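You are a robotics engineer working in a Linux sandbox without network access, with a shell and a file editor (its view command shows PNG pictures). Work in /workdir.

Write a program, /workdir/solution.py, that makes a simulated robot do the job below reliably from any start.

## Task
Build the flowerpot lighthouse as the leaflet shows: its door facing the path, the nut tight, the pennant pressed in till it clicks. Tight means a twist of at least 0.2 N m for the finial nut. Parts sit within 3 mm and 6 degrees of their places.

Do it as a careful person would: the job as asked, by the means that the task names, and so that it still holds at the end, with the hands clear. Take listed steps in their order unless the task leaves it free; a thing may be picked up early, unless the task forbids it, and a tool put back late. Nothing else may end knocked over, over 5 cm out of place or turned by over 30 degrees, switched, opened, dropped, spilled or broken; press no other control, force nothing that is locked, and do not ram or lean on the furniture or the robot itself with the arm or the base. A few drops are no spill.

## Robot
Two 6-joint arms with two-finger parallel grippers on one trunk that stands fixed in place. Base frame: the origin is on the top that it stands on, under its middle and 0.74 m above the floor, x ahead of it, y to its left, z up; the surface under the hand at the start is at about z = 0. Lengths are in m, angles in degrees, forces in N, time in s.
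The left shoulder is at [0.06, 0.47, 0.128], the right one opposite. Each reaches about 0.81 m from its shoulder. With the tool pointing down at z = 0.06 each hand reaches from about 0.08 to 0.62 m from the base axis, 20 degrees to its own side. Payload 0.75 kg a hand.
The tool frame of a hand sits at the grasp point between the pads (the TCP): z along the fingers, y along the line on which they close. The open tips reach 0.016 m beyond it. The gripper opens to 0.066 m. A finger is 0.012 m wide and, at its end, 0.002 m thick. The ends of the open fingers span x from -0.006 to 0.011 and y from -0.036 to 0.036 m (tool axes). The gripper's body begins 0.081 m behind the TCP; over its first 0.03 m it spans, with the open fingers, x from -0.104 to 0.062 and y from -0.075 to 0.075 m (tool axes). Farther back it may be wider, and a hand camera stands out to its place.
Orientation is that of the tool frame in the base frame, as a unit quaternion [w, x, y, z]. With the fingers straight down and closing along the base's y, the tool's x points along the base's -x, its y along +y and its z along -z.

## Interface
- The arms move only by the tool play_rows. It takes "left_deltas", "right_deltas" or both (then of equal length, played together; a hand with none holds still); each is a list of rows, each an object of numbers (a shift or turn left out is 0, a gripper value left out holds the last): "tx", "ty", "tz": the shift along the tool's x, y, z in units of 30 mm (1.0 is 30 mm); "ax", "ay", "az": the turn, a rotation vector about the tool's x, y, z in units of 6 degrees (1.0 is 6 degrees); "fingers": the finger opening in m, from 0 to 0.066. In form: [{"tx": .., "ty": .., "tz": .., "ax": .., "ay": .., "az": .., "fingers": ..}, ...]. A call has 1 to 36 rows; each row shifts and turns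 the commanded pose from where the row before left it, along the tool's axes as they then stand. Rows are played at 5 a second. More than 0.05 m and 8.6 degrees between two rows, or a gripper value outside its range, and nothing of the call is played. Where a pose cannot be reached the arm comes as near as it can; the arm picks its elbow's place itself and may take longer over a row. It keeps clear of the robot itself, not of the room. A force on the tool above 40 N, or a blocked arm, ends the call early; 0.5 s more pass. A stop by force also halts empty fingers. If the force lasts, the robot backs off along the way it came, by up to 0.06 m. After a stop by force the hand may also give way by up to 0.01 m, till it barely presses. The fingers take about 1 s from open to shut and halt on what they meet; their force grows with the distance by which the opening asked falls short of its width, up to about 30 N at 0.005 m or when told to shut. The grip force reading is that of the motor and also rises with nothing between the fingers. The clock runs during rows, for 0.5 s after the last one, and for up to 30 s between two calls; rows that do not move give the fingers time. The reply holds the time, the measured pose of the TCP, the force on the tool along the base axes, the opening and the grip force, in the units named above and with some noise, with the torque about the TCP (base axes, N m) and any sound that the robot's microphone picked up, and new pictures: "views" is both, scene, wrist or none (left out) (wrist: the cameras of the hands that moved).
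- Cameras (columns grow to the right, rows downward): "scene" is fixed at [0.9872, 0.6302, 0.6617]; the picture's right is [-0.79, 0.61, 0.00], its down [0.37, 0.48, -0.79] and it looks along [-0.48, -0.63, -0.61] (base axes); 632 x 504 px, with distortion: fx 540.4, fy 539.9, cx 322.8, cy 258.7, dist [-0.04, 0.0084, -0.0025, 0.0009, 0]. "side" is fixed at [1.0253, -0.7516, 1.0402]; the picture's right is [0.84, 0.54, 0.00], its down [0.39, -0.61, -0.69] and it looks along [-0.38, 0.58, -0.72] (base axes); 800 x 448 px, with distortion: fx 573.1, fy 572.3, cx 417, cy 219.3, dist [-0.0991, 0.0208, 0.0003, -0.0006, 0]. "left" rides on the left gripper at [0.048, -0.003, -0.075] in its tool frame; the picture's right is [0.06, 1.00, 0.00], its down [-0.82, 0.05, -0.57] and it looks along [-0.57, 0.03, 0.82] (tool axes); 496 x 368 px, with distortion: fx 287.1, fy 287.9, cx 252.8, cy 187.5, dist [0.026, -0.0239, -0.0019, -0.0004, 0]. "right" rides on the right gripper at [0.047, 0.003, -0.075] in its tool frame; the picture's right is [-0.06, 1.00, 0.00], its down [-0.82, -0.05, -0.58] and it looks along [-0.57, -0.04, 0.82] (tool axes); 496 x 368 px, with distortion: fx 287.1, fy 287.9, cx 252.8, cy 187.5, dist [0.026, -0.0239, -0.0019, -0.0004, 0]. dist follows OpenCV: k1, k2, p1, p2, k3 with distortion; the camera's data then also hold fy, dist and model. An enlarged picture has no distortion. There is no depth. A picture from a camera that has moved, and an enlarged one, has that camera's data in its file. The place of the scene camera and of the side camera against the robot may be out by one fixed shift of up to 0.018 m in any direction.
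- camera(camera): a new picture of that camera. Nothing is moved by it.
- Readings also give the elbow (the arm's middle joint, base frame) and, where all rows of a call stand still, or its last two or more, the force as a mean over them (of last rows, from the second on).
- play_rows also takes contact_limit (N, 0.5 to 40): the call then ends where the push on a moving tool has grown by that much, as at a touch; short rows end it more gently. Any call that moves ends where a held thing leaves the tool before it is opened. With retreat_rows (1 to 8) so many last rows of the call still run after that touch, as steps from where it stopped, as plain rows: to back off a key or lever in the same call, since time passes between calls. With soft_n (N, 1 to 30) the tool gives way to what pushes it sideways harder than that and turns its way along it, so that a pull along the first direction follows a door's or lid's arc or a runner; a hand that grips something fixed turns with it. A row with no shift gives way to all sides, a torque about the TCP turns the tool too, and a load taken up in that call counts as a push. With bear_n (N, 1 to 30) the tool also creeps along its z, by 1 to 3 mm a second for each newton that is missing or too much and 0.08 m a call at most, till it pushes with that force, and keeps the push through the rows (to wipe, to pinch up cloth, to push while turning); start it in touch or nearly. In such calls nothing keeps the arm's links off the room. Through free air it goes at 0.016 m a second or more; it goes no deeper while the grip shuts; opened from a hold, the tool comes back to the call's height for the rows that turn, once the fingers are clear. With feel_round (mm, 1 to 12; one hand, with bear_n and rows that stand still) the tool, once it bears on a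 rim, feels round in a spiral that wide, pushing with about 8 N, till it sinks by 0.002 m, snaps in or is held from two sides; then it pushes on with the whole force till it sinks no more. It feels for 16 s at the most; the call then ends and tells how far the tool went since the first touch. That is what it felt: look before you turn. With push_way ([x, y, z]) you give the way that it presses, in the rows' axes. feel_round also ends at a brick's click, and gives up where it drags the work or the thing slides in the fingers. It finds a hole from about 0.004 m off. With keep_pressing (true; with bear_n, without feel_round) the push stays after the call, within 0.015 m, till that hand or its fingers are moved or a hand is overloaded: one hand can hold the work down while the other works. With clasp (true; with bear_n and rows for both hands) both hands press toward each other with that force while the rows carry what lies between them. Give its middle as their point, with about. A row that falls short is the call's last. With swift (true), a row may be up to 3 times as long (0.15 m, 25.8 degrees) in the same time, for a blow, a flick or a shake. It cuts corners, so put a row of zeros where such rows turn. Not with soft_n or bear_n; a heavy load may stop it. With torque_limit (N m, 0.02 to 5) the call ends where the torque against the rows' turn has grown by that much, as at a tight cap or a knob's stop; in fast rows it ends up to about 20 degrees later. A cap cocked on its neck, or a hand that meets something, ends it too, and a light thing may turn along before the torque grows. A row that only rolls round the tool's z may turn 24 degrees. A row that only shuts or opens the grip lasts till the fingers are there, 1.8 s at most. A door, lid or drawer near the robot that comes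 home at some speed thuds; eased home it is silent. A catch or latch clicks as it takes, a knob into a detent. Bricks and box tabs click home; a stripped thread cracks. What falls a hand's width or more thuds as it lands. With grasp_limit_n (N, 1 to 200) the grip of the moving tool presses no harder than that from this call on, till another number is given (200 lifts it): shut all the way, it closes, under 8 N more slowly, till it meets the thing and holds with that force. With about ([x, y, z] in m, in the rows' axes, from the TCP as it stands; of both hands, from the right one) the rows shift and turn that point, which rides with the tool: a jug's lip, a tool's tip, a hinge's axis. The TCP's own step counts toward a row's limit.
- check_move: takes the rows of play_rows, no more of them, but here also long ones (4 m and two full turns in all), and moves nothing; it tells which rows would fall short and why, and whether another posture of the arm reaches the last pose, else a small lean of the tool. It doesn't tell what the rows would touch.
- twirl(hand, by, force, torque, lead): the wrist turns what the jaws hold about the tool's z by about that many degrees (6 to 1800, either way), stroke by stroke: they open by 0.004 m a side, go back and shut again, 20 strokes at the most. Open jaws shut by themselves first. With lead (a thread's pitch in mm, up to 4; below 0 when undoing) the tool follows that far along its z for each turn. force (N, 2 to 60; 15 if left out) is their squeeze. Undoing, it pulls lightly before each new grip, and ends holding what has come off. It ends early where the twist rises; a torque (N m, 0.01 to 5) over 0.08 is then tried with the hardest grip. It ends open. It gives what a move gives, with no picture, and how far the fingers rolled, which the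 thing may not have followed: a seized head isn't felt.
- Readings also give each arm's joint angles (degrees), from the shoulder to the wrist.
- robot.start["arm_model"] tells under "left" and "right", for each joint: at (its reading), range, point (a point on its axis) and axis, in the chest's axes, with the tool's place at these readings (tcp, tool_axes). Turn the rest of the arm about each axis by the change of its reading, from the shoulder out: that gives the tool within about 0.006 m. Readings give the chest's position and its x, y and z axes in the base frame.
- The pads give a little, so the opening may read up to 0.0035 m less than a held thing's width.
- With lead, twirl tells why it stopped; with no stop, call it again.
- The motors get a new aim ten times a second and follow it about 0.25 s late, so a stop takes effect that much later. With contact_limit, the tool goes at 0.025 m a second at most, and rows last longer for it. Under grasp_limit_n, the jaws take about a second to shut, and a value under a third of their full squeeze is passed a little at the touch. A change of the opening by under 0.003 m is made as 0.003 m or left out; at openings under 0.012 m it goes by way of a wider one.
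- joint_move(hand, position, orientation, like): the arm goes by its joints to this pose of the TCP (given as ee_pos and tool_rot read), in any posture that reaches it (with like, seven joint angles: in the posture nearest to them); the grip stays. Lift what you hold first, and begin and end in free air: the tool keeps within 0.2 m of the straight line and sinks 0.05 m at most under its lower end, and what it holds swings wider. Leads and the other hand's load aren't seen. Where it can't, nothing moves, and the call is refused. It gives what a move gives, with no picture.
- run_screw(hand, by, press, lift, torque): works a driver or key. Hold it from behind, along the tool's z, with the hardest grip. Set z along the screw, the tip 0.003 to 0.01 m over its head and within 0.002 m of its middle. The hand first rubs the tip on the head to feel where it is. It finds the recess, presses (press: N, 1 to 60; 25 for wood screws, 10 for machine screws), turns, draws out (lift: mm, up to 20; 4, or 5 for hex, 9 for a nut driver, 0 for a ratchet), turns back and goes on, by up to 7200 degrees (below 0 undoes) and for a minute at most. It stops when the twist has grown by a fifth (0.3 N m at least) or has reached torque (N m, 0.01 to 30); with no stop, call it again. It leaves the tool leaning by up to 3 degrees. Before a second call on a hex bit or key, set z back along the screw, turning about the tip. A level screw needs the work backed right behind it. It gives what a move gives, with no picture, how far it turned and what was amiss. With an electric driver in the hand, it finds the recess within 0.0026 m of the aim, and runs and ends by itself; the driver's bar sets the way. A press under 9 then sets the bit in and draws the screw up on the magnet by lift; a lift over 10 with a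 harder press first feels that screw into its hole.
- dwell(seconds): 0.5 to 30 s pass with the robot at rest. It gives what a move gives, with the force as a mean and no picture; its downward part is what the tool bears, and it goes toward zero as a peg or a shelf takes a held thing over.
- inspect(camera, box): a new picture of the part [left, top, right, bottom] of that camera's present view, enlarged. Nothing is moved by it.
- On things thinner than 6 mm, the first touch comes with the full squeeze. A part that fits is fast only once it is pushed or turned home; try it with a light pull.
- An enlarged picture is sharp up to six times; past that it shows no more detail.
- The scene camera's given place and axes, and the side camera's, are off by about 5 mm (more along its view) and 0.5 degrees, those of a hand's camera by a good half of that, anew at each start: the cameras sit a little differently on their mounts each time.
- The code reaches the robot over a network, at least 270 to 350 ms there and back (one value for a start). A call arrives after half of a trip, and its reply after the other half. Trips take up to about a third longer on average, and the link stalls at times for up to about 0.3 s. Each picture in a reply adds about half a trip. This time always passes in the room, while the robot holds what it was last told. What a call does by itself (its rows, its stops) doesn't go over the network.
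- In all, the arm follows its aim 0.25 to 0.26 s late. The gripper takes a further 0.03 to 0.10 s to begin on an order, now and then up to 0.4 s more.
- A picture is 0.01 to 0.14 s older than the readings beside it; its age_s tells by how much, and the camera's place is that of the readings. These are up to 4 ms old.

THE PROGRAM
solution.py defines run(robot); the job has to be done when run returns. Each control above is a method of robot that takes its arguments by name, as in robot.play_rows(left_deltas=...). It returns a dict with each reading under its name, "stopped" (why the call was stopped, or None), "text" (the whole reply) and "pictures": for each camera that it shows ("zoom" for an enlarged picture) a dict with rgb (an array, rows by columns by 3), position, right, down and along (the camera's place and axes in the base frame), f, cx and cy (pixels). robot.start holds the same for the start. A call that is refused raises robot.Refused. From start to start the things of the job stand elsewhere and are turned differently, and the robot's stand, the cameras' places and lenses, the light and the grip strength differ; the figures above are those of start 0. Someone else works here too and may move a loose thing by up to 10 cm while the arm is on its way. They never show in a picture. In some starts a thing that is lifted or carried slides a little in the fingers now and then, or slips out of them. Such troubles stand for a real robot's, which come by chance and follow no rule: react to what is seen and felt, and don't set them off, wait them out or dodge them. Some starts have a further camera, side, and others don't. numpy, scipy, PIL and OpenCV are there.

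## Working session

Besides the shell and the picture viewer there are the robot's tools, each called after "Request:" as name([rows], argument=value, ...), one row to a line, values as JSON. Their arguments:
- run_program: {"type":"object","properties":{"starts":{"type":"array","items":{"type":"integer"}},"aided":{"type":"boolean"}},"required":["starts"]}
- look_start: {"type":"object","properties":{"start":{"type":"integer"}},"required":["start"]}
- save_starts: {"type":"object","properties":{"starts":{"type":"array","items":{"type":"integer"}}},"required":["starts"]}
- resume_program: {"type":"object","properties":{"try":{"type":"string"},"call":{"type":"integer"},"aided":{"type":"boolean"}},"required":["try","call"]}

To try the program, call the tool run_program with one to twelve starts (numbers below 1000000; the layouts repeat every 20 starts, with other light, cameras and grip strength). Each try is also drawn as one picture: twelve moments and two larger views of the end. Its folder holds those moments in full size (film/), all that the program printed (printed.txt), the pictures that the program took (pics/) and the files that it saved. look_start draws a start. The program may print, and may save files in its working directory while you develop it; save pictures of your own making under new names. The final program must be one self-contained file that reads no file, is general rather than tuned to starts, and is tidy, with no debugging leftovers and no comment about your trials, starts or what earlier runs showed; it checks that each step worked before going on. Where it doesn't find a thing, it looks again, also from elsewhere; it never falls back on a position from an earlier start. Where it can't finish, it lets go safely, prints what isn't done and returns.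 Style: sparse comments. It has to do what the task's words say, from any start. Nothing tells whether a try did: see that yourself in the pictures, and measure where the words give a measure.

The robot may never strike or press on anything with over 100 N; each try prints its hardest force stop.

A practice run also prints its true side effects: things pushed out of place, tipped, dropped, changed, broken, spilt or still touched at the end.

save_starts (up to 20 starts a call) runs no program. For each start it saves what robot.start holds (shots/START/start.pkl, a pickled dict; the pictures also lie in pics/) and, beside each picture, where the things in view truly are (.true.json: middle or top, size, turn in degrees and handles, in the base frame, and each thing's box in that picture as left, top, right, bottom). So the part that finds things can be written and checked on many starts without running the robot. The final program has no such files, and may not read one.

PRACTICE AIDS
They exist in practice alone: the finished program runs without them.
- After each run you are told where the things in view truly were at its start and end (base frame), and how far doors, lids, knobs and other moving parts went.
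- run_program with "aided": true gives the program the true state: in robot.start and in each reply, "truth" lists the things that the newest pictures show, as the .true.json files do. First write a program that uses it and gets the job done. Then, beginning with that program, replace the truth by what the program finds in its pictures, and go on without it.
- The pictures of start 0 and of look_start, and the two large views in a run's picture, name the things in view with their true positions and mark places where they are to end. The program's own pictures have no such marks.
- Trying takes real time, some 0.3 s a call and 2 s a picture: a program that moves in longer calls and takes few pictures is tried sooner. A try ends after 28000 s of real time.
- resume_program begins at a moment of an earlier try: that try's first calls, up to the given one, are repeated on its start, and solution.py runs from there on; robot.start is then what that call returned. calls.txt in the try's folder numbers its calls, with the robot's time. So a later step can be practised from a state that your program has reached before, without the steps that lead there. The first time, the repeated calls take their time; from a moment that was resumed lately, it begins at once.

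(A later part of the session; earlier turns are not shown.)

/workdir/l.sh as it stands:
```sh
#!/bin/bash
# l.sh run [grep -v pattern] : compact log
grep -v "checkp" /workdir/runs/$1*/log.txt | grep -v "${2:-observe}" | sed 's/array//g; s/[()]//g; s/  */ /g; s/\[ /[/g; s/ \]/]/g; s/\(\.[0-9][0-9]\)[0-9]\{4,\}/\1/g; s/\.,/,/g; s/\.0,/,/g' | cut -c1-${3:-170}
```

```bash
cd /workdir; cat dev/harness.py dev/full.py build.sh dev/load.py; ls runs | tail -12; for s in 5 11; do echo == $s; ./l.sh 036_start$s"" "observe" 200 | tail -40; done
```

```text
# ================================================================ DEV harness
import pickle,time,os,sys,traceback,glob
np.set_printoptions(precision=1,suppress=True,linewidth=200,legacy="1.25")
NAMES={'lighthouse base':'base','large tower pot':'large','medium tower pot':'medium','small tower pot':'small','wooden spacer':'spacer','gallery saucer':'saucer','lamp bead':'bead','lantern tube':'tube','lantern roof':'roof','toy hut':'hut','toy tree':'tree','finial nut':'nut','blue pennant':'pennant','ware board':'board','leaflet':'leaflet'}
class Proxy:
    def __init__(s,r,n=0): s.r,s.n,s.start,s.clock,s.truth,s.last=r,n,r.start,0,{},None; s.take(r.start)
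    def take(s,rep):
        s.clock=rep.get('clock',s.clock); s.last=rep if 'left_moment' in rep else s.last
        if rep.get('truth'): s.truth=rep['truth']
    def __getattr__(s,k):
        f=getattr(s.r,k)
        if k=='Refused': return f
        def g(**kw):
            rep=f(**kw); s.n+=1; s.take(rep)
            snd=[l for l in rep.get('text','').split('\n') if not l.startswith(('clock','left_','right_','chest','left joints','right joints','truth')) and k not in('camera','inspect')]
            if snd or rep.get('stopped'): say('   !!',[l[:200] for l in snd][:3],rep.get('stopped'))
            return rep
        return g
PX=[None]; LOGF=[None]; NPIC=[0]
def say(*a):
    if LOGF[0] is None: LOGF[0]=open('log.txt','a')
    p=PX[0]; print('[%d %.0fs]'%((p.n,p.clock) if p else (0,0)),*a,file=LOGF[0],flush=True)
def dev_overlay(view,things,others=(),size=None):
    im=view.rgb[:,:,::-1].copy(); g=np.clip(110/im.mean(),1,2.2); im=(255*(im/255.)**(1/g**0.8)).astype(np.uint8)
    for t in things:
        p,n=view.outline(t,[*things,*others],120)
        for u in view.project(p): cv2.circle(im,tuple(int(x*16) for x in u),14,(0,255,0) if t.name!='finger' else (255,0,255),-1,cv2.LINE_AA,4)
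    return cv2.resize(im,None,fx=400/im.shape[0],fy=400/im.shape[0],interpolation=cv2.INTER_AREA)
def dev_save(tag,views,things,others=()):
    os.makedirs('dbg',exist_ok=True); im=np.hstack([dev_overlay(v,things,others) for v in views]); NPIC[0]+=1
    name='%04d_%s'%(PX[0].n if PX[0] else NPIC[0],tag); cv2.putText(im,name,(4,16),0,0.55,(0,255,255),1,cv2.LINE_AA); cv2.imwrite('dbg/'+name+'.jpg',im)
def LOG(room,tag,arm,views,things,score,d):
    sc={t.name:round(float(s),2) for t,s in score.items()} if isinstance(score,dict) else round(float(score),2)
    say('  ',tag,arm.name if arm else '',sc,'moved',d/spread(1,1))
    dev_save(tag,views,list(dict.fromkeys([*things,*(room.named('base') if room else []),*(arm.fingers.values() if arm else [])])),room.things if room else ())
def JOINTS(arm,aim,way,goal,learn):
    with open('joints.txt','a') as f: print(arm.sign,learn,int(arm.held is not None),*np.r_[aim,way,goal,arm.q,arm.aim,arm.force,arm.moment,arm.push].round(6),file=f)
class Pk(pickle.Pickler):
    def persistent_id(s,o):
        if isinstance(o,Proxy): return ('robot',)
        if isinstance(o,type) and globals().get(o.__name__) is o and o.__module__==Proxy.__module__: return ('class',o.__name__)
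        if isinstance(o,Place): return ('none',)
        if isinstance(o,Shape):
            for k,v in SHAPES.items():
                if v is o: return ('SHAPES',k)
            for k,v in LINKS.items():
                if v is o: return ('LINKS',k)
            for k,v in FINGERS.items():
                if v is o: return ('FINGERS',k)
            if o is PALM: return ('class','PALM')
class Up(pickle.Unpickler):
    def persistent_load(s,p): return None if p[0]=='none' else PX[0] if p[0]=='robot' else globals()[p[1]] if p[0]=='class' else globals()[p[0]][p[1]]
def CHECK(state,label):
    with open('ck_%04d_%s.pkl'%(PX[0].n,label),'wb') as f: Pk(f,2).dump(state)
    say('== checkpoint',label)
def RESTORE(path):
    PX[0].n=int(os.path.basename(path)[3:7]); B=Up(open(path,'rb')).load()
    return B
def true_things(T):
    out=[]
    for t in T:
        if t['name'] in NAMES and 'size' in t and not any(norm(np.array(t['centre'])-o.t['centre'])<1e-6 for o in out) and abs(t['centre'][1])<0.6:
            n=NAMES[t['name']]; s=SHAPES[n]; R=rz(t['yaw']*DEG); c=np.array(t['centre'],float)-UP*0.0005
            f=Frame(pose(R,c-R@s.middle),s,n); f.t=t; out.append(f)
    return out
def aided_survey(room):
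    T=list(PX[0].start['truth'])
    for a in room.arms: room.travel(a,a.solve(leaning(a.shoulder*[1,1,0]+[0.27,0,0.3],0,10*DEG)),WIDE)
    wide=[]
    for p in((0.52,-0.28,0.02),(0.52,0,0.08),(0.52,0.27,0.02)):
        for n in room.cameras: wide.append(room.zoom(n,np.array(p),0.2)); T+=PX[0].truth
    th=room.things=true_things(T)
    big=room.named('base','board'); up=[t for t in th if t.t['tilt']==0 and t.name not in('tube','board','base','leaflet')]
    m0={c:c.pose for c in room.cameras.values()}|{t:t.pose for t in th}
    for c in room.cameras.values(): say('cam',locate(c,big+up,[v for v in wide if v.camera is c],spread(10,0.4),rounds=3,enough=0.6))
    fr={c:spread(15,0.6) for c in room.cameras.values()}|{t:np.r_[[1*MM]*2,.3*MM,1e-4,1e-4,1*DEG] for t in big+up}
    fit(big+up,wide,fr,means=m0); fit(big+up,wide,fr,means=m0)
    for t in th:
        if t.t['tilt']>0:
            views=room.watch(np.array(t.t['centre']),0.05); best=None; cen=np.array(t.t['centre'])
            for a in np.arange(0,360,30)*DEG:
              for sp in ((0,) if t.name not in('pennant',) else (90,-90)):
                R=rot(np.array([np.cos(a),np.sin(a),0])*t.t['tilt']*DEG)@rz(t.t['yaw']*DEG if t.name!='pennant' else a+(sp+90)*DEG)
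                t.pose=pose(R,cen-R@t.shape.middle); hunt(t,[t],views,spread(2,8),th,200); fit([t],views,{t:spread(2,8)},th); s=match(t,views,th)[0]
                if best is None or s>best[0]: best=s,t.pose
            t.pose=best[1]
    say('things',[(t.name,round(match(t,wide,th)[0],2)) for t in th]); dev_save('survey',wide[:3],th); dev_save('survey2',wide[3:],th)
def TRUE(name):
    T=[t for t in PX[0].truth if NAMES.get(t['name'])==name and 'size' in t]
    return [(np.array(t['centre'])*1000,t['yaw'],t['tilt']) for t in T]
def REVIEWED(room,thing,views,edges,colour,count):
    with open('review.txt','a') as f: print(PX[0].n,thing.name,round(edges,2),round(colour,2),count,file=f)
    if count>30 and (edges<0.35 or colour<0.4): say('   ALARM',thing.name,round(edges,2),round(colour,2),count); dev_save('alarm',views,[thing],room.things)
def FOUND(room,thing,best,score,views):
    say('   find',thing.name,round(score,2),best.middle/MM,round(tilt_of(best.pose)/DEG),'was',thing.middle/MM,TRUE(thing.name)); dev_save('find',views,[best],room.things)
real_run=run
def run(robot):
    PX[0]=Proxy(robot); t0=time.process_time()
    try: dev_main(PX[0])
    except Exception: say(traceback.format_exc()); print(traceback.format_exc()[-600:])
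    print('cpu',time.process_time()-t0)
def SURVEYED(room,views):
    say('surveyed',[(t.name,round(quality(t,views,room.things),2),round(tilt_of(t.pose)/DEG)) for t in room.things],'lost',[t.name for t in room.lost])
    if PX[0] and len(views)<3:
        os.makedirs('dbg',exist_ok=True)
        for k,v in enumerate(views):
            im=v.rgb[:,:,::-1].copy()
            for t in room.things:
                for u in v.project(v.outline(t,room.things)[0]): cv2.circle(im,tuple(int(x) for x in u),1,(0,255,0),-1)
            cv2.imwrite('dbg/%04d_survey%d.jpg'%(PX[0].n,k),im)
LIMIT=dict(picks=5,troubles=5)
def limited():
    picks=collections.Counter(); pick,recover=Builder.pick,Builder.recover
    def p(s,part,plan):
        picks[part]+=1
        if picks[part]>LIMIT['picks']: raise RuntimeError('dev limit: picks')
        pick(s,part,plan)
    def r(s):
        picks['t']+=1
        if picks['t']>LIMIT['troubles']: raise RuntimeError('dev limit: troubles')
        recover(s)
    Builder.pick,Builder.recover=p,r
def dev_main(robot): limited(); real_run(robot)
#!/bin/bash
# build.sh dev/exp.py -> development build; build.sh -> final build
cd /workdir
if [ -n "$1" ]; then cat src/*.py dev/harness.py $1 > solution.py; else cat src/*.py | grep -v '# DEV$' > solution.py; fi
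python3 -m py_compile solution.py && wc -l solution.py
import os,glob
os.environ['OMP_NUM_THREADS']=os.environ['OPENBLAS_NUM_THREADS']='1'
for _f in sorted(glob.glob('/workdir/src/*.py'))+['/workdir/dev/harness.py','/workdir/dev/tools.py']: exec(compile(open(_f).read(),_f,'exec'))
LOGF[0]=sys.stdout
def offline(path):
    class R: start={}
    PX[0]=Proxy(R()); return RESTORE(path)
034_start0
035_start0
036_start0
036_start11
036_start12
036_start13
036_start14
036_start16
036_start19
036_start3
036_start5
036_start9
== 5
[1181 2351s] learn left 0.7 moved [1.4 0.5 0.5 -0. 0.2 -0.2]
[1181 2351s] search base [0.48, 0.47, 0.47, 0.47, 0.24, 0.24, 0.22, 0.21]
[1181 2351s] find base 0.5 [450.6 12.1 115.8] 0 was [449.6 17.2 118.7] [[451, 15, 116.], -171, 0]
[1183 2359s] learn left 0.68 moved [-0.4 0.8 0.2 -0.2 -0.1 -0.1]
[1183 2359s] search base [0.46, 0.28, 0.26, 0.24, 0.23, 0.22, 0.17, 0.17]
[1183 2359s] find base 0.48 [450.5 12.1 115.7] 0 was [449.6 17.2 118.7] [[451, 15, 116.], -171, 0]
[1186 2371s] learn right 0.63 moved [0. 0. -0.6 -0.1 -0.1 -0.]
[1186 2371s] search base [0.49, 0.49, 0.3, 0.29, 0.24, 0.24, 0.24, 0.2]
[1186 2371s] find base 0.51 [450.6 12. 115.7] 0 was [449.6 17.2 118.7] [[451, 15, 116.], -171, 0]
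[1188 2379s] learn right 0.54 moved [2. -1.4 0.1 0.2 0.2 0.2]
[1188 2379s] search base [0.45, 0.45, 0.45, 0.39, 0.23, 0.23, 0.23, 0.21]
[1188 2379s] find base 0.48 [450.8 12. 115.9] 0 was [449.6 17.2 118.7] [[451, 15, 116.], -171, 0]
[1190 2386s] learn right 0.69 moved [0.6 -0.9 0.3 0. 0.1 0.2]
[1190 2386s] search base [0.5, 0.5, 0.4, 0.25, 0.23, 0.23, 0.19, 0.18]
[1190 2386s] find base 0.53 [450.6 12.1 115.8] 0 was [449.6 17.2 118.7] [[451, 15, 116.], -171, 0]
[1191 2395s] TROUBLE the base is nowhere to be seen ['persist', 'mount']
[1191 2395s] Traceback most recent call last:
 File "solution.py", line 2330, in run
 try: dev_mainPX[0]
 ~~~~~~~~^^^^^^^
 File "solution.py", line 2354, in dev_main
 def dev_mainrobot: limited; real_runrobot
 ~~~~~~~~^^^^^^^
 File "solution.py", line 2224, in run
 builder.build
 ~~~~~~~~~~~~~^^
 File "solution.py", line 1856, in build
 self.finish
 ~~~~~~~~~~~^^
 File "solution.py", line 1864, in finish
 self.persistself.mount, *self.todo[0]
 ~~~~~~~~~~~~^^^^^^^^^^^^^^^^^^^^^^^^^^^
 File "solution.py", line 1871, in persist
 self.recover
 ~~~~~~~~~~~~^^
 File "solution.py", line 2351, in r
 if picks['t']>LIMIT['troubles']: raise RuntimeError'dev limit: troubles'
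 ^^^^^^^^^^^^^^^^^^^^^^^^^^^^^^^^^^^^^^^^^
RuntimeError: dev limit: troubles

== 11
[1195 2499s] search base [0.47, 0.47, 0.47, 0.47, 0.24, 0.24, 0.24, 0.2]
[1195 2499s] find base 0.5 [405.2 -123. 116.2] 0 was [401.6 -117.3 117.8] [[410, -123, 116.], 56, 0]
[1197 2506s] learn right 0.41 moved [-1.7 0.9 0.8 -0.2 -0.2 -0.]
[1199 2511s] learn right 0.57 moved [0.1 -0.4 1.3 0. 0.2 0.]
[1199 2511s] search base [0.48, 0.48, 0.48, 0.26, 0.24, 0.23, 0.21, 0.18]
[1199 2511s] find base 0.52 [405.4 -122.9 116.3] 0 was [401.6 -117.3 117.8] [[410, -123, 116.], 56, 0]
[1202 2524s] learn left 0.75 moved [-0.1 0.4 0.2 -0. 0.1 -0.1]
[1202 2524s] search base [0.47, 0.36, 0.29, 0.27, 0.23, 0.22, 0.22, 0.22]
[1202 2524s] find base 0.49 [405.6 -122.9 116.4] 0 was [401.6 -117.3 117.8] [[410, -123, 116.], 56, 0]
[1204 2531s] learn left 0.61 moved [0.4 -0.5 0.1 0. 0.1 -0.1]
[1204 2531s] search base [0.49, 0.49, 0.49, 0.37, 0.23, 0.22, 0.21, 0.19]
[1204 2531s] find base 0.51 [405.2 -122.5 115.9] 0 was [401.6 -117.3 117.8] [[410, -123, 116.], 56, 0]
[1206 2538s] learn left 0.65 moved [0.4 0.8 0.2 -0.1 0.1 -0.3]
[1206 2538s] search base [0.49, 0.49, 0.49, 0.48, 0.22, 0.22, 0.22, 0.21]
[1206 2538s] find base 0.5 [404.7 -122.6 115.6] 0 was [401.6 -117.3 117.8] [[410, -123, 116.], 56, 0]
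[1207 2547s] TROUBLE the base is nowhere to be seen ['persist', 'mount']
[1207 2547s] Traceback most recent call last:
 File "solution.py", line 2330, in run
 try: dev_mainPX[0]
 ~~~~~~~~^^^^^^^
 File "solution.py", line 2354, in dev_main
 def dev_mainrobot: limited; real_runrobot
 ~~~~~~~~^^^^^^^
 File "solution.py", line 2224, in run
 builder.build
 ~~~~~~~~~~~~~^^
 File "solution.py", line 1856, in build
 self.finish
 ~~~~~~~~~~~^^
 File "solution.py", line 1864, in finish
 self.persistself.mount, *self.todo[0]
 ~~~~~~~~~~~~^^^^^^^^^^^^^^^^^^^^^^^^^^^
 File "solution.py", line 1871, in persist
 self.recover
 ~~~~~~~~~~~~^^
 File "solution.py", line 2351, in r
 if picks['t']>LIMIT['troubles']: raise RuntimeError'dev limit: troubles'
 ^^^^^^^^^^^^^^^^^^^^^^^^^^^^^^^^^^^^^^^^^
RuntimeError: dev limit: troubles
```

```bash
cd /workdir; for s in 5 11; do echo == $s; ./l.sh 036_start$s"" "XXXX" 220 | awk '/DONE roof/{p=1} p{print}' | grep -v "search\|learn" | head -75; done
```

```text
== 5
[660 1244s] DONE roof [0.6 0.6 -0.5] 0.14 -89.46
[664 1244s] PLAN nut left 0.2 lean 90 0 10.0 186 120 [449.9 12.4 222.7]
[669 1260s] observe1 left {'nut': 0.78} moved [0.3 0.7 -0.6 -0.5 0.3 -0.1]
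[672 1269s] at grasp [0.5 0.1 0.2 -0.1 -0.2 0.3] [-2.3 0.7 0.3]
[673 1271s] shut 23.4 26.0 [-0.3 -0.2 -0.2] 18.9
[679 1283s] observe1 left {'nut': 0.82, 'base': 0.73} moved [-0.2 0.1 0.2 0.8 0.6 -0.4]
[679 1283s] seen [1.4 1.3 16.9] 0.97 [-0.1 0.8 -1.3]
[683 1288s] observe1 left {'nut': 0.8, 'base': 0.7} moved [0.2 -0.2 -0.2 0.2 0. -0.1]
[683 1288s] seen [-0.3 0.2 4.8] 0.13 [0.6 -0.5 -0.8]
[687 1294s] observe1 left {'nut': 0.81, 'base': 0.71} moved [-0.2 -0.3 -0.1 -0.1 0. 0.1]
[687 1294s] seen [0.6 0.1 -2.4] 0.28 [-2.6 3.6 2.7]
[689 1303s] first stroke 5 -30
[689 1303s] seat [0.8 0. 5.9] [-2. 1.4 -0.5]
[695 1310s] observe1 left {'nut': 0.82, 'base': 0.71} moved [0.1 -0.4 -0.5 -0.5 -0.6 0.3]
[695 1310s] left at [0.4 0.1 6.1] 0.37
[695 1310s] WIND left 56 0 10.0 -110
[702 1334s] observe1 left {'base': 0.77, 'nut': 0.77} moved [0.5 0.4 -0.1 0. -0. -0.1]
[706 1346s] at grasp [-0.7 -0.3 0.3 -0.1 0.6 -0.7] [0.5 -0.6 0.3]
[709 1357s] wind [-0. 0. 6.1] [23.8 23.4] 0.0 [-0.4 0.3 0.] [8. -7. 1.] [[451, 15, 242.], -166, 0] [[451, 15, 116.], -170, 0]
[714 1366s] observe1 left {'base': 0.75, 'nut': 0.8} moved [0. -0.1 0.3 -0.3 0.2 0.3]
[719 1385s] wind [0. 0. 5.6] [25.2 24.8] 0.0 [-1.5 2. 0.5] [2. -2. -3.] [[451, 15, 242.], 84, 0] [[451, 15, 116.], -170, 0]
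[724 1395s] observe1 left {'base': 0.75, 'nut': 0.78} moved [0.2 0.1 -0.6 0.2 -0. -0.1]
[727 1410s] wind [0. -0. 5.3] [24.1 23.4] 0.0 [1.7 -1.5 1.7] [9. -6. -5.] [[451, 15, 242.], -31, 0] [[451, 15, 116.], -170, 0]
[732 1418s] observe1 left {'base': 0.75, 'nut': 0.8} moved [-0.6 -0.2 0.5 -0.1 0. 0.1]
[735 1433s] wind [0. -0. 4.8] [24.8 24.8] 0.0 [-2.1 0.1 0.5] [0. -16. 2.] [[451, 15, 241.], -140, 0] [[451, 15, 116.], -170, 0]
[740 1442s] observe1 left {'base': 0.76, 'nut': 0.81} moved [0.1 0.3 0.2 -0. 0. 0.1]
[743 1456s] wind [0. 0. 4.4] [24.5 23.4] 0.0 [-2.2 2. 0.3] [2. -5. 2.] [[451, 15, 241.], 103, 0] [[451, 15, 116.], -170, 0]
[748 1465s] observe1 left {'base': 0.76, 'nut': 0.81} moved [0.1 -0.2 -0.3 0.1 0.1 0.1]
[750 1478s] wind [-0. 0. 4.] [25.2 25.2] 0.0 [-3.8 2.7 0.] [-1. 0. 2.] [[451, 14, 240.], -7, 0] [[451, 14, 116.], -170, 0]
[755 1487s] observe1 left {'base': 0.75, 'nut': 0.8} moved [0. 0. 0. -0.1 -0. -0.]
[758 1502s] wind [0. -0. 3.6] [23.8 23.4] 0.0 [-2.5 1.2 -0.8] [-8. -12. 2.] [[451, 15, 240.], -122, 0] [[451, 15, 116.], -170, 0]
[763 1510s] observe1 left {'base': 0.75, 'nut': 0.8} moved [0.1 0. -0. -0.1 0.1 0.1]
[765 1523s] wind [-0. 0. 3.3] [25.2 24.8] 0.0 [-0.8 0.6 -0.2] [0. -13. -3.] [[451, 15, 240.], 129, 0] [[451, 15, 116.], -170, 0]
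[770 1532s] observe1 left {'base': 0.75, 'nut': 0.8} moved [0.1 0.1 0.1 0. -0.3 -0.2]
[775 1551s] wind [-0. 0. 2.9] [23.4 23.4] 0.0 [-2. 0.4 0.6] [-1. -23. 4.] [[451, 14, 239.], 12, 0] [[451, 15, 116.], -170, 0]
[780 1560s] observe1 left {'base': 0.76, 'nut': 0.8} moved [-0.1 -0. 0. -0. 0.2 -0.]
[782 1572s] wind [0. -0. 2.5] [25.2 25.2] 0.0 [-3. 2.1 0.2] [2. 4. 7.] [[451, 14, 239.], -97, 0] [[451, 14, 116.], -170, 0]
[787 1582s] observe1 left {'base': 0.76, 'nut': 0.82} moved [0.2 -0.1 -0.1 0.1 -0.2 0.2]
[789 1594s] wind [0. -0. 2.1] [23.8 23.4] 0.0 [-3.3 2.5 0.4] [9. -1. 3.] [[451, 14, 238.], 149, 0] [[451, 14, 116.], -170, 0]
[794 1603s] observe1 left {'base': 0.75, 'nut': 0.8} moved [-0.3 0.1 0.1 -0. -0. -0.2]
[796 1616s] wind [-0. 0. 1.7] [24.8 24.8] 0.0 [-1.3 2.2 -0.7] [5. 13. -1.] [[451, 14, 238.], 40, 0] [[451, 14, 116.], -170, 0]
[801 1625s] observe1 left {'base': 0.75, 'nut': 0.8} moved [0.1 -0.2 0.1 -0.1 -0.1 -0.1]
[803 1638s] wind [-0. 0. 1.4] [24.1 23.4] 0.0 [0. -0.8 1.6] [12. -8. 4.] [[451, 14, 238.], -77, 0] [[451, 14, 116.], -170, 0]
[808 1646s] observe1 left {'base': 0.75, 'nut': 0.81} moved [-0. 0.1 -0.1 0. -0. 0.]
[813 1655s] observe1 left {'base': 0.73} moved [-0.5 -0. -0.2 0.3 0.1 0.2]
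[817 1662s] observe1 left {'base': 0.73} moved [0.1 -0.2 -0.1 -0.1 -0.1 -0.5]
[821 1670s] observe1 left {'base': 0.73} moved [-0.1 -0.1 0.1 0. 0.4 0.2]
[825 1676s] observe1 left {'base': 0.73} moved [0.1 0.1 0.3 -0.1 -0.1 0.1]
[825 1676s] wind [0. -0. 1.] [25.2 25.2 25.2 25.2 24.8] -0.7 [-1.8 0.2 -0.5] [2. 13. 3.] [[451, 14, 237.], 174, 0] [[451, 14, 116.], -170, 0]
[830 1689s] observe1 left {'base': 0.76, 'nut': 0.81} moved [0.3 0.2 -0.1 -0.1 -0.3 -0.1]
[836 1699s] observe1 left {'base': 0.73} moved [-0.6 0.1 -0. 0.2 0.2 0.2]
[840 1706s] observe1 left {'base': 0.73} moved [0.2 -0.1 -0. -0.1 -0.2 -0.4]
[844 1714s] observe1 left {'base': 0.72} moved [0. -0.5 -0. 0.1 0.4 0.2]
[848 1721s] observe1 left {'base': 0.73} moved [-0.3 0.3 0.4 -0.1 -0.2 -0.]
[848 1721s] wind [0. 0. 0.6] [24.1 23.4 23.4 23.4 23.4] -0.0 [-2.2 -0.1 -0.3] [-8. -3. 4.] [[452, 14, 237.], 58, 0] [[452, 14, 116.], -170, 0]
[853 1733s] observe1 left {'base': 0.76, 'nut': 0.82} moved [0.4 0.2 -0.2 -0.1 -0.2 -0.]
[859 1744s] observe1 left {'base': 0.73} moved [-0.2 0.1 0. 0.2 0.1 0.2]
[863 1751s] observe1 left {'base': 0.73} moved [-0. -0.2 -0.3 -0.1 -0.1 -0.3]
[867 1758s] observe1 left {'base': 0.73} moved [0.1 -0.4 0.1 0.1 0.4 0.2]
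[871 1765s] observe1 left {'base': 0.73} moved [0. 0.3 0.2 -0.1 -0.2 -0.]
[871 1765s] wind [-0. 0. 0.1] [25.2 25.2 25.2 24.8 24.8] -0.1 [-3.4 2.4 0.1] [0. 3. 4.] [[452, 14, 237.], -50, 0] [[452, 14, 116.], -170, 0]
[876 1777s] observe1 left {'base': 0.74, 'nut': 0.79} moved [0.4 0.2 0.1 -0.1 -0.3 0.]
[882 1788s] observe1 left {'base': 0.73} moved [-0.5 0.3 -0.1 0.3 0.1 0.1]
[886 1795s] observe1 left {'base': 0.73} moved [0.2 -0.3 -0.3 -0.1 -0. -0.4]
[890 1802s] observe1 left {'base': 0.73} moved [-0.2 -0.2 0.1 0.1 0.2 0.1]
[894 1808s] observe1 left {'base': 0.72} moved [0.2 0.4 0.3 -0.1 -0.1 0.1]
[894 1808s] wind [0. 0. -0.2] [24.1 23.4 23.4 23.4 23.4] 0.0 [-2.8 3.3 0.2] [-5. -5. 4.] [[452, 14, 236.], -166, 0] [[452, 14, 116.], -170, 0]
[899 1821s] observe1 left {'base': 0.75, 'nut': 0.81} moved [0.3 -0.1 0.1 -0.2 -0. 0.]
[904 1830s] observe1 left {'base': 0.73} moved [-0.5 -0.1 -0.6 0.4 -0. 0.1]
[908 1837s] observe1 left {'base': 0.73} moved [0.2 0. 0.2 -0.1 -0. -0.4]
[912 1844s] observe1 left {'base': 0.69} moved [-0. -0.3 -0.1 0. 0.3 0.2]
[916 1853s] observe1 left {'base': 0.7} moved [0. -0.1 0.3 -0. -0.1 0.1]
[916 1853s] wind [0. -0. -0.6] [24.8 24.8 24.8 24.8 24.8] -0.0 [-2.8 2.4 1.3] [1. 2. 2.] [[452, 13, 236.], 86, 0] [[452, 14, 116.], -170, 0]
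[921 1868s] observe1 left {'base': 0.69, 'nut': 0.8} moved [0.5 0.6 -0. 0. 0. 0.2]
[928 1882s] observe1 left {'base': 0.68} moved [-0.8 0. 0.1 -0.1 0.1 -0.]
== 11
[643 1286s] DONE roof [-1. 0.2 0.4] 0.04 -40.40
[647 1286s] PLAN nut left 0.3 lean 56 0 10.0 140 220 [394.7 -101.1 220.3]
[653 1303s] observe1 left {'nut': 0.78} moved [-1.2 1.6 -1.6 0.2 0.6 0.2]
[657 1314s] at grasp [0.1 0.7 0.5 -0.6 0.8 0.5] [0. 0.7 -0.3]
[658 1316s] shut 23.59 26.0 [0. 0.2 1.2] 16.2
[664 1329s] observe1 left {'nut': 0.76, 'base': 0.8} moved [-1.2 1.4 -1.4 -0.2 0.1 0.6]
[664 1329s] seen [1.3 3.3 24.5] 2.32 [0.7 -0.2 0.3]
[669 1336s] observe1 left {'nut': 0.79, 'base': 0.76} moved [0.5 -0.7 1. -0.3 -0.3 0.1]
[669 1336s] seen [-0.3 -0.5 4.9] 0.07 [-1.6 1.2 -0.7]
[673 1342s] observe1 left {'nut': 0.78, 'base': 0.63} moved [-0.3 0.7 -0.8 0.3 0.2 -0.2]
[673 1342s] seen [-1.1 0.4 -1.4] 0.78 [1.1 -2.8 5.]
[675 1354s] first stroke 29 -60
[675 1354s] seat [-2.7 0.7 7.] [-1.4 -0.8 -1.8]
[681 1360s] observe1 left {'nut': 0.81, 'base': 0.64} moved [-0.3 0.5 0.2 -0. 0. -0.3]
[681 1360s] left at [-1.4 0.3 7.1] 0.81
[681 1360s] WIND right 30 0 10.0 -110
[687 1379s] observe1 right {'base': 0.7, 'nut': 0.81} moved [-1.9 1.5 -1.5 0.2 -0.1 -0.3]
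[690 1390s] at grasp [-0. 1.1 -0.5 -0.4 -0.4 -0.1] [0.8 1.2 0.6]
[695 1405s] wind [0. -0. 7.1] [23.4 23.4] 0.0 [-1.1 -3.6 -0.7] [29. -1. 2.] [[402, -104, 242.], 112, 0] [[402, -104, 116.], 80, 0]
[700 1414s] observe1 right {'base': 0.7, 'nut': 0.81} moved [0.4 -1. 0.8 0. 0. -0.1]
[705 1434s] wind [0. 0. 6.3] [25. 25.] 0.0 [1.8 0.7 -0.4] [19. -8. 6.] [[404, -107, 242.], 2, 0] [[404, -107, 116.], 78, 0]
[710 1442s] observe1 right {'base': 0.7, 'nut': 0.83} moved [-0.2 0.1 -0.1 -0. 0.1 0.]
[715 1463s] wind [0. 0. 6.] [23.4 23.4] 0.0 [0. -1.8 -3.] [33. -9. 3.] [[405, -108, 242.], -113, 0] [[405, -108, 116.], 77, 0]
[720 1472s] observe1 right {'base': 0.7, 'nut': 0.81} moved [0.1 0.1 -0.1 -0. -0.1 -0.1]
[723 1487s] wind [-0. -0. 5.6] [25. 25.] 0.0 [-0.6 -2.8 0.3] [9. -7. 1.] [[405, -108, 241.], 138, 0] [[405, -108, 116.], 77, 0]
[728 1496s] observe1 right {'base': 0.7, 'nut': 0.82} moved [0.3 -0.5 0.2 -0. 0.1 0.1]
[730 1510s] wind [-0. 0. 5.2] [23.2 23.2] 0.0 [-1.3 -1.6 -0.1] [11. 10. 4.] [[405, -108, 241.], 22, 0] [[405, -108, 116.], 77, 0]
[735 1519s] observe1 right {'base': 0.71, 'nut': 0.83} moved [0.4 -0.1 0.3 -0. -0. -0.]
[738 1535s] wind [0. -0. 4.8] [25. 25.] 0.0 [-2.2 -3.2 -2.4] [17. 3. 7.] [[405, -108, 240.], -89, 0] [[405, -108, 116.], 77, 0]
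[743 1544s] observe1 right {'base': 0.71, 'nut': 0.83} moved [-0.1 -0. 0.1 0. 0.1 0.1]
[745 1558s] wind [0. 0. 4.5] [23.4 23.4] 0.0 [-2.8 -1.6 1.8] [-8. 8. 1.] [[406, -107, 240.], 157, 0] [[405, -108, 116.], 77, 0]
[750 1567s] observe1 right {'base': 0.71, 'nut': 0.84} moved [0.3 -0.2 0.3 0. -0. 0.1]
[755 1587s] wind [0. 0. 4.] [25. 25.] 0.0 [-0.6 -2.7 -1.8] [5. -6. 6.] [[405, -108, 240.], 46, 0] [[405, -108, 116.], 77, 0]
[760 1596s] observe1 right {'base': 0.71, 'nut': 0.83} moved [-0.1 -0. 0.1 -0. 0. 0.]
[763 1612s] wind [-0. 0. 3.7] [23.2 23.2] 0.0 [-2.1 -3.5 0.] [2. -5. 2.] [[405, -108, 239.], -68, 0] [[405, -108, 116.], 77, 0]
[768 1621s] observe1 right {'base': 0.72, 'nut': 0.83} moved [0.5 0.1 -0.2 0. -0. -0.1]
[771 1637s] wind [-0. 0. 3.2] [25. 25.] 0.0 [-0.5 -4. -1.] [14. -1. 1.] [[405, -108, 239.], -177, 0] [[405, -108, 116.], 77, 0]
[776 1646s] observe1 right {'base': 0.7, 'nut': 0.83} moved [-0.5 -0.1 0.1 -0. 0.1 0.]
[778 1660s] wind [-0. 0. 2.9] [23.2 23.2] 0.0 [-1.1 -1.4 -0.2] [0. -14. 2.] [[405, -108, 238.], 67, 0] [[405, -108, 116.], 77, 0]
[783 1669s] observe1 right {'base': 0.71, 'nut': 0.82} moved [0.1 -0. -0.2 -0. -0.1 0.]
[785 1684s] wind [-0. 0. 2.4] [25. 25.] 0.0 [-0.2 -2.4 -1.8] [15. -11. 3.] [[405, -108, 238.], -41, 0] [[405, -108, 116.], 77, 0]
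[790 1693s] observe1 right {'base': 0.7, 'nut': 0.82} moved [-0.2 0.1 0. -0. -0. 0.1]
[792 1708s] wind [-0. 0. 2.1] [23.2 23.2] 0.0 [1. -0.6 1.1] [1. 0. 5.] [[405, -108, 238.], -159, 0] [[405, -108, 116.], 77, 0]
[797 1716s] observe1 right {'base': 0.7, 'nut': 0.83} moved [0. -0. 0.2 0.1 0.1 -0.2]
[799 1731s] wind [-0. 0. 1.7] [25. 25.] 0.0 [-2.2 -2.4 0.] [-3. 10. 0.] [[405, -108, 237.], 92, 0] [[405, -108, 116.], 77, 0]
[804 1741s] observe1 right {'base': 0.7, 'nut': 0.82} moved [-0.2 0.2 -0.2 -0.1 -0.1 0.1]
[807 1757s] wind [-0. 0. 1.3] [23.4 23.4] 0.0 [-4.1 -3. 0.] [4. -5. 0.] [[404, -106, 237.], -23, 0] [[404, -106, 116.], 75, 0]
[812 1767s] observe1 right {'base': 0.69, 'nut': 0.82} moved [-0. -0.2 0.1 -0. -0. 0.]
[819 1781s] observe1 right {'base': 0.7} moved [1.1 -0.8 0.6 0.2 0.5 -0.1]
[823 1788s] observe1 right {'base': 0.7} moved [-0.1 0.1 -0. -0.5 -0.3 0.2]
[827 1796s] observe1 right {'base': 0.68} moved [-0.1 -0.1 0.3 0.2 -0. 0.3]
[831 1806s] observe1 right {'base': 0.67} moved [0.3 -0.4 -0.3 0.1 -0.2 -0.1]
[831 1806s] wind [-0. 0. 0.9] [25. 25. 25. 25. 25.] -0.1 [-0.9 -1.8 1.1] [1. -4. 6.] [[404, -105, 236.], -132, 0] [[404, -105, 116.], 75, 0]
[836 1820s] observe1 right {'base': 0.7, 'nut': 0.83} moved [-0.5 0.5 -0.4 0. -0.1 -0.1]
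[844 1836s] observe1 right {'base': 0.7} moved [0.6 -0.4 0.8 0.2 0.5 -0.2]
[848 1843s] observe1 right {'base': 0.7} moved [0. 0.2 -0.2 -0.5 -0.4 0.2]
[852 1852s] observe1 right {'base': 0.69} moved [-0.3 -0.2 0.3 0. 0. 0.3]
[856 1860s] observe1 right {'base': 0.68} moved [0.3 -0.4 -0.7 0.1 -0.1 -0.1]
[856 1860s] wind [0. 0. 0.5] [23.4 23.2 23.2 23.2 23.2] 0.8 [-2.8 -3.3 0.5] [11. -2. 3.] [[404, -105, 236.], 112, 0] [[404, -105, 116.], 75, 0]
[861 1874s] observe1 right {'base': 0.7, 'nut': 0.83} moved [-0.5 0.7 0.2 0.1 -0. -0.2]
[867 1886s] observe1 right {'base': 0.7} moved [0.4 -0.4 0.5 0.2 0.4 -0.1]
[871 1896s] observe1 right {'base': 0.7} moved [-0.2 0.2 -0.1 -0.4 -0.2 0.2]
[875 1904s] observe1 right {'base': 0.69} moved [-0.2 0.1 -0.1 0.1 -0. 0.3]
[879 1913s] observe1 right {'base': 0.68} moved [0.3 -0.6 0. 0.1 -0.2 -0.1]
[879 1913s] wind [0. -0. 0.] [25. 25. 25. 25. 23.2] 0.6 [1.2 -0.2 -0.3] [-8. -3. 0.] [[404, -104, 236.], 18, 0] [[404, -104, 116.], 75, 0]
[884 1927s] observe1 right {'base': 0.69, 'nut': 0.83} moved [-0.3 0.6 -0.3 0.1 0.1 -0.3]
[889 1938s] observe1 right {'base': 0.7} moved [0.8 -0.5 0.6 0.3 0.4 -0.2]
[893 1948s] observe1 right {'base': 0.71} moved [-0.2 0.4 -0.2 -0.4 -0.3 0.2]
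[897 1956s] observe1 right {'base': 0.69} moved [-0.4 0.1 -0.3 -0. -0.2 0.2]
[901 1966s] observe1 right {'base': 0.68} moved [-0.2 -0.1 -0.1 0.1 0. 0.]
[901 1966s] wind [0. -0. -0.1] [25. 24.8 23.2 24.3 22.9] -5.1 [1.2 -2.6 -0.7] [1. -5. 14.] [[405, -109, 236.], -34, 0] [[406, -109, 116.], 69, 0]
[906 1980s] observe1 right {'base': 0.7, 'nut': 0.83} moved [-0.2 0.2 -0.3 0. -0. -0.2]
[914 1996s] observe1 right {'base': 0.69} moved [0.8 -0.4 0.6 0.3 0.6 -0.2]
[918 2005s] observe1 right {'base': 0.7} moved [0.2 0.6 -0.1 -0.4 -0.3 0.2]
[922 2013s] observe3 right {'base': 0.69} moved [-0.1 -0.8 0.4 0. -0.1 0.2]
```

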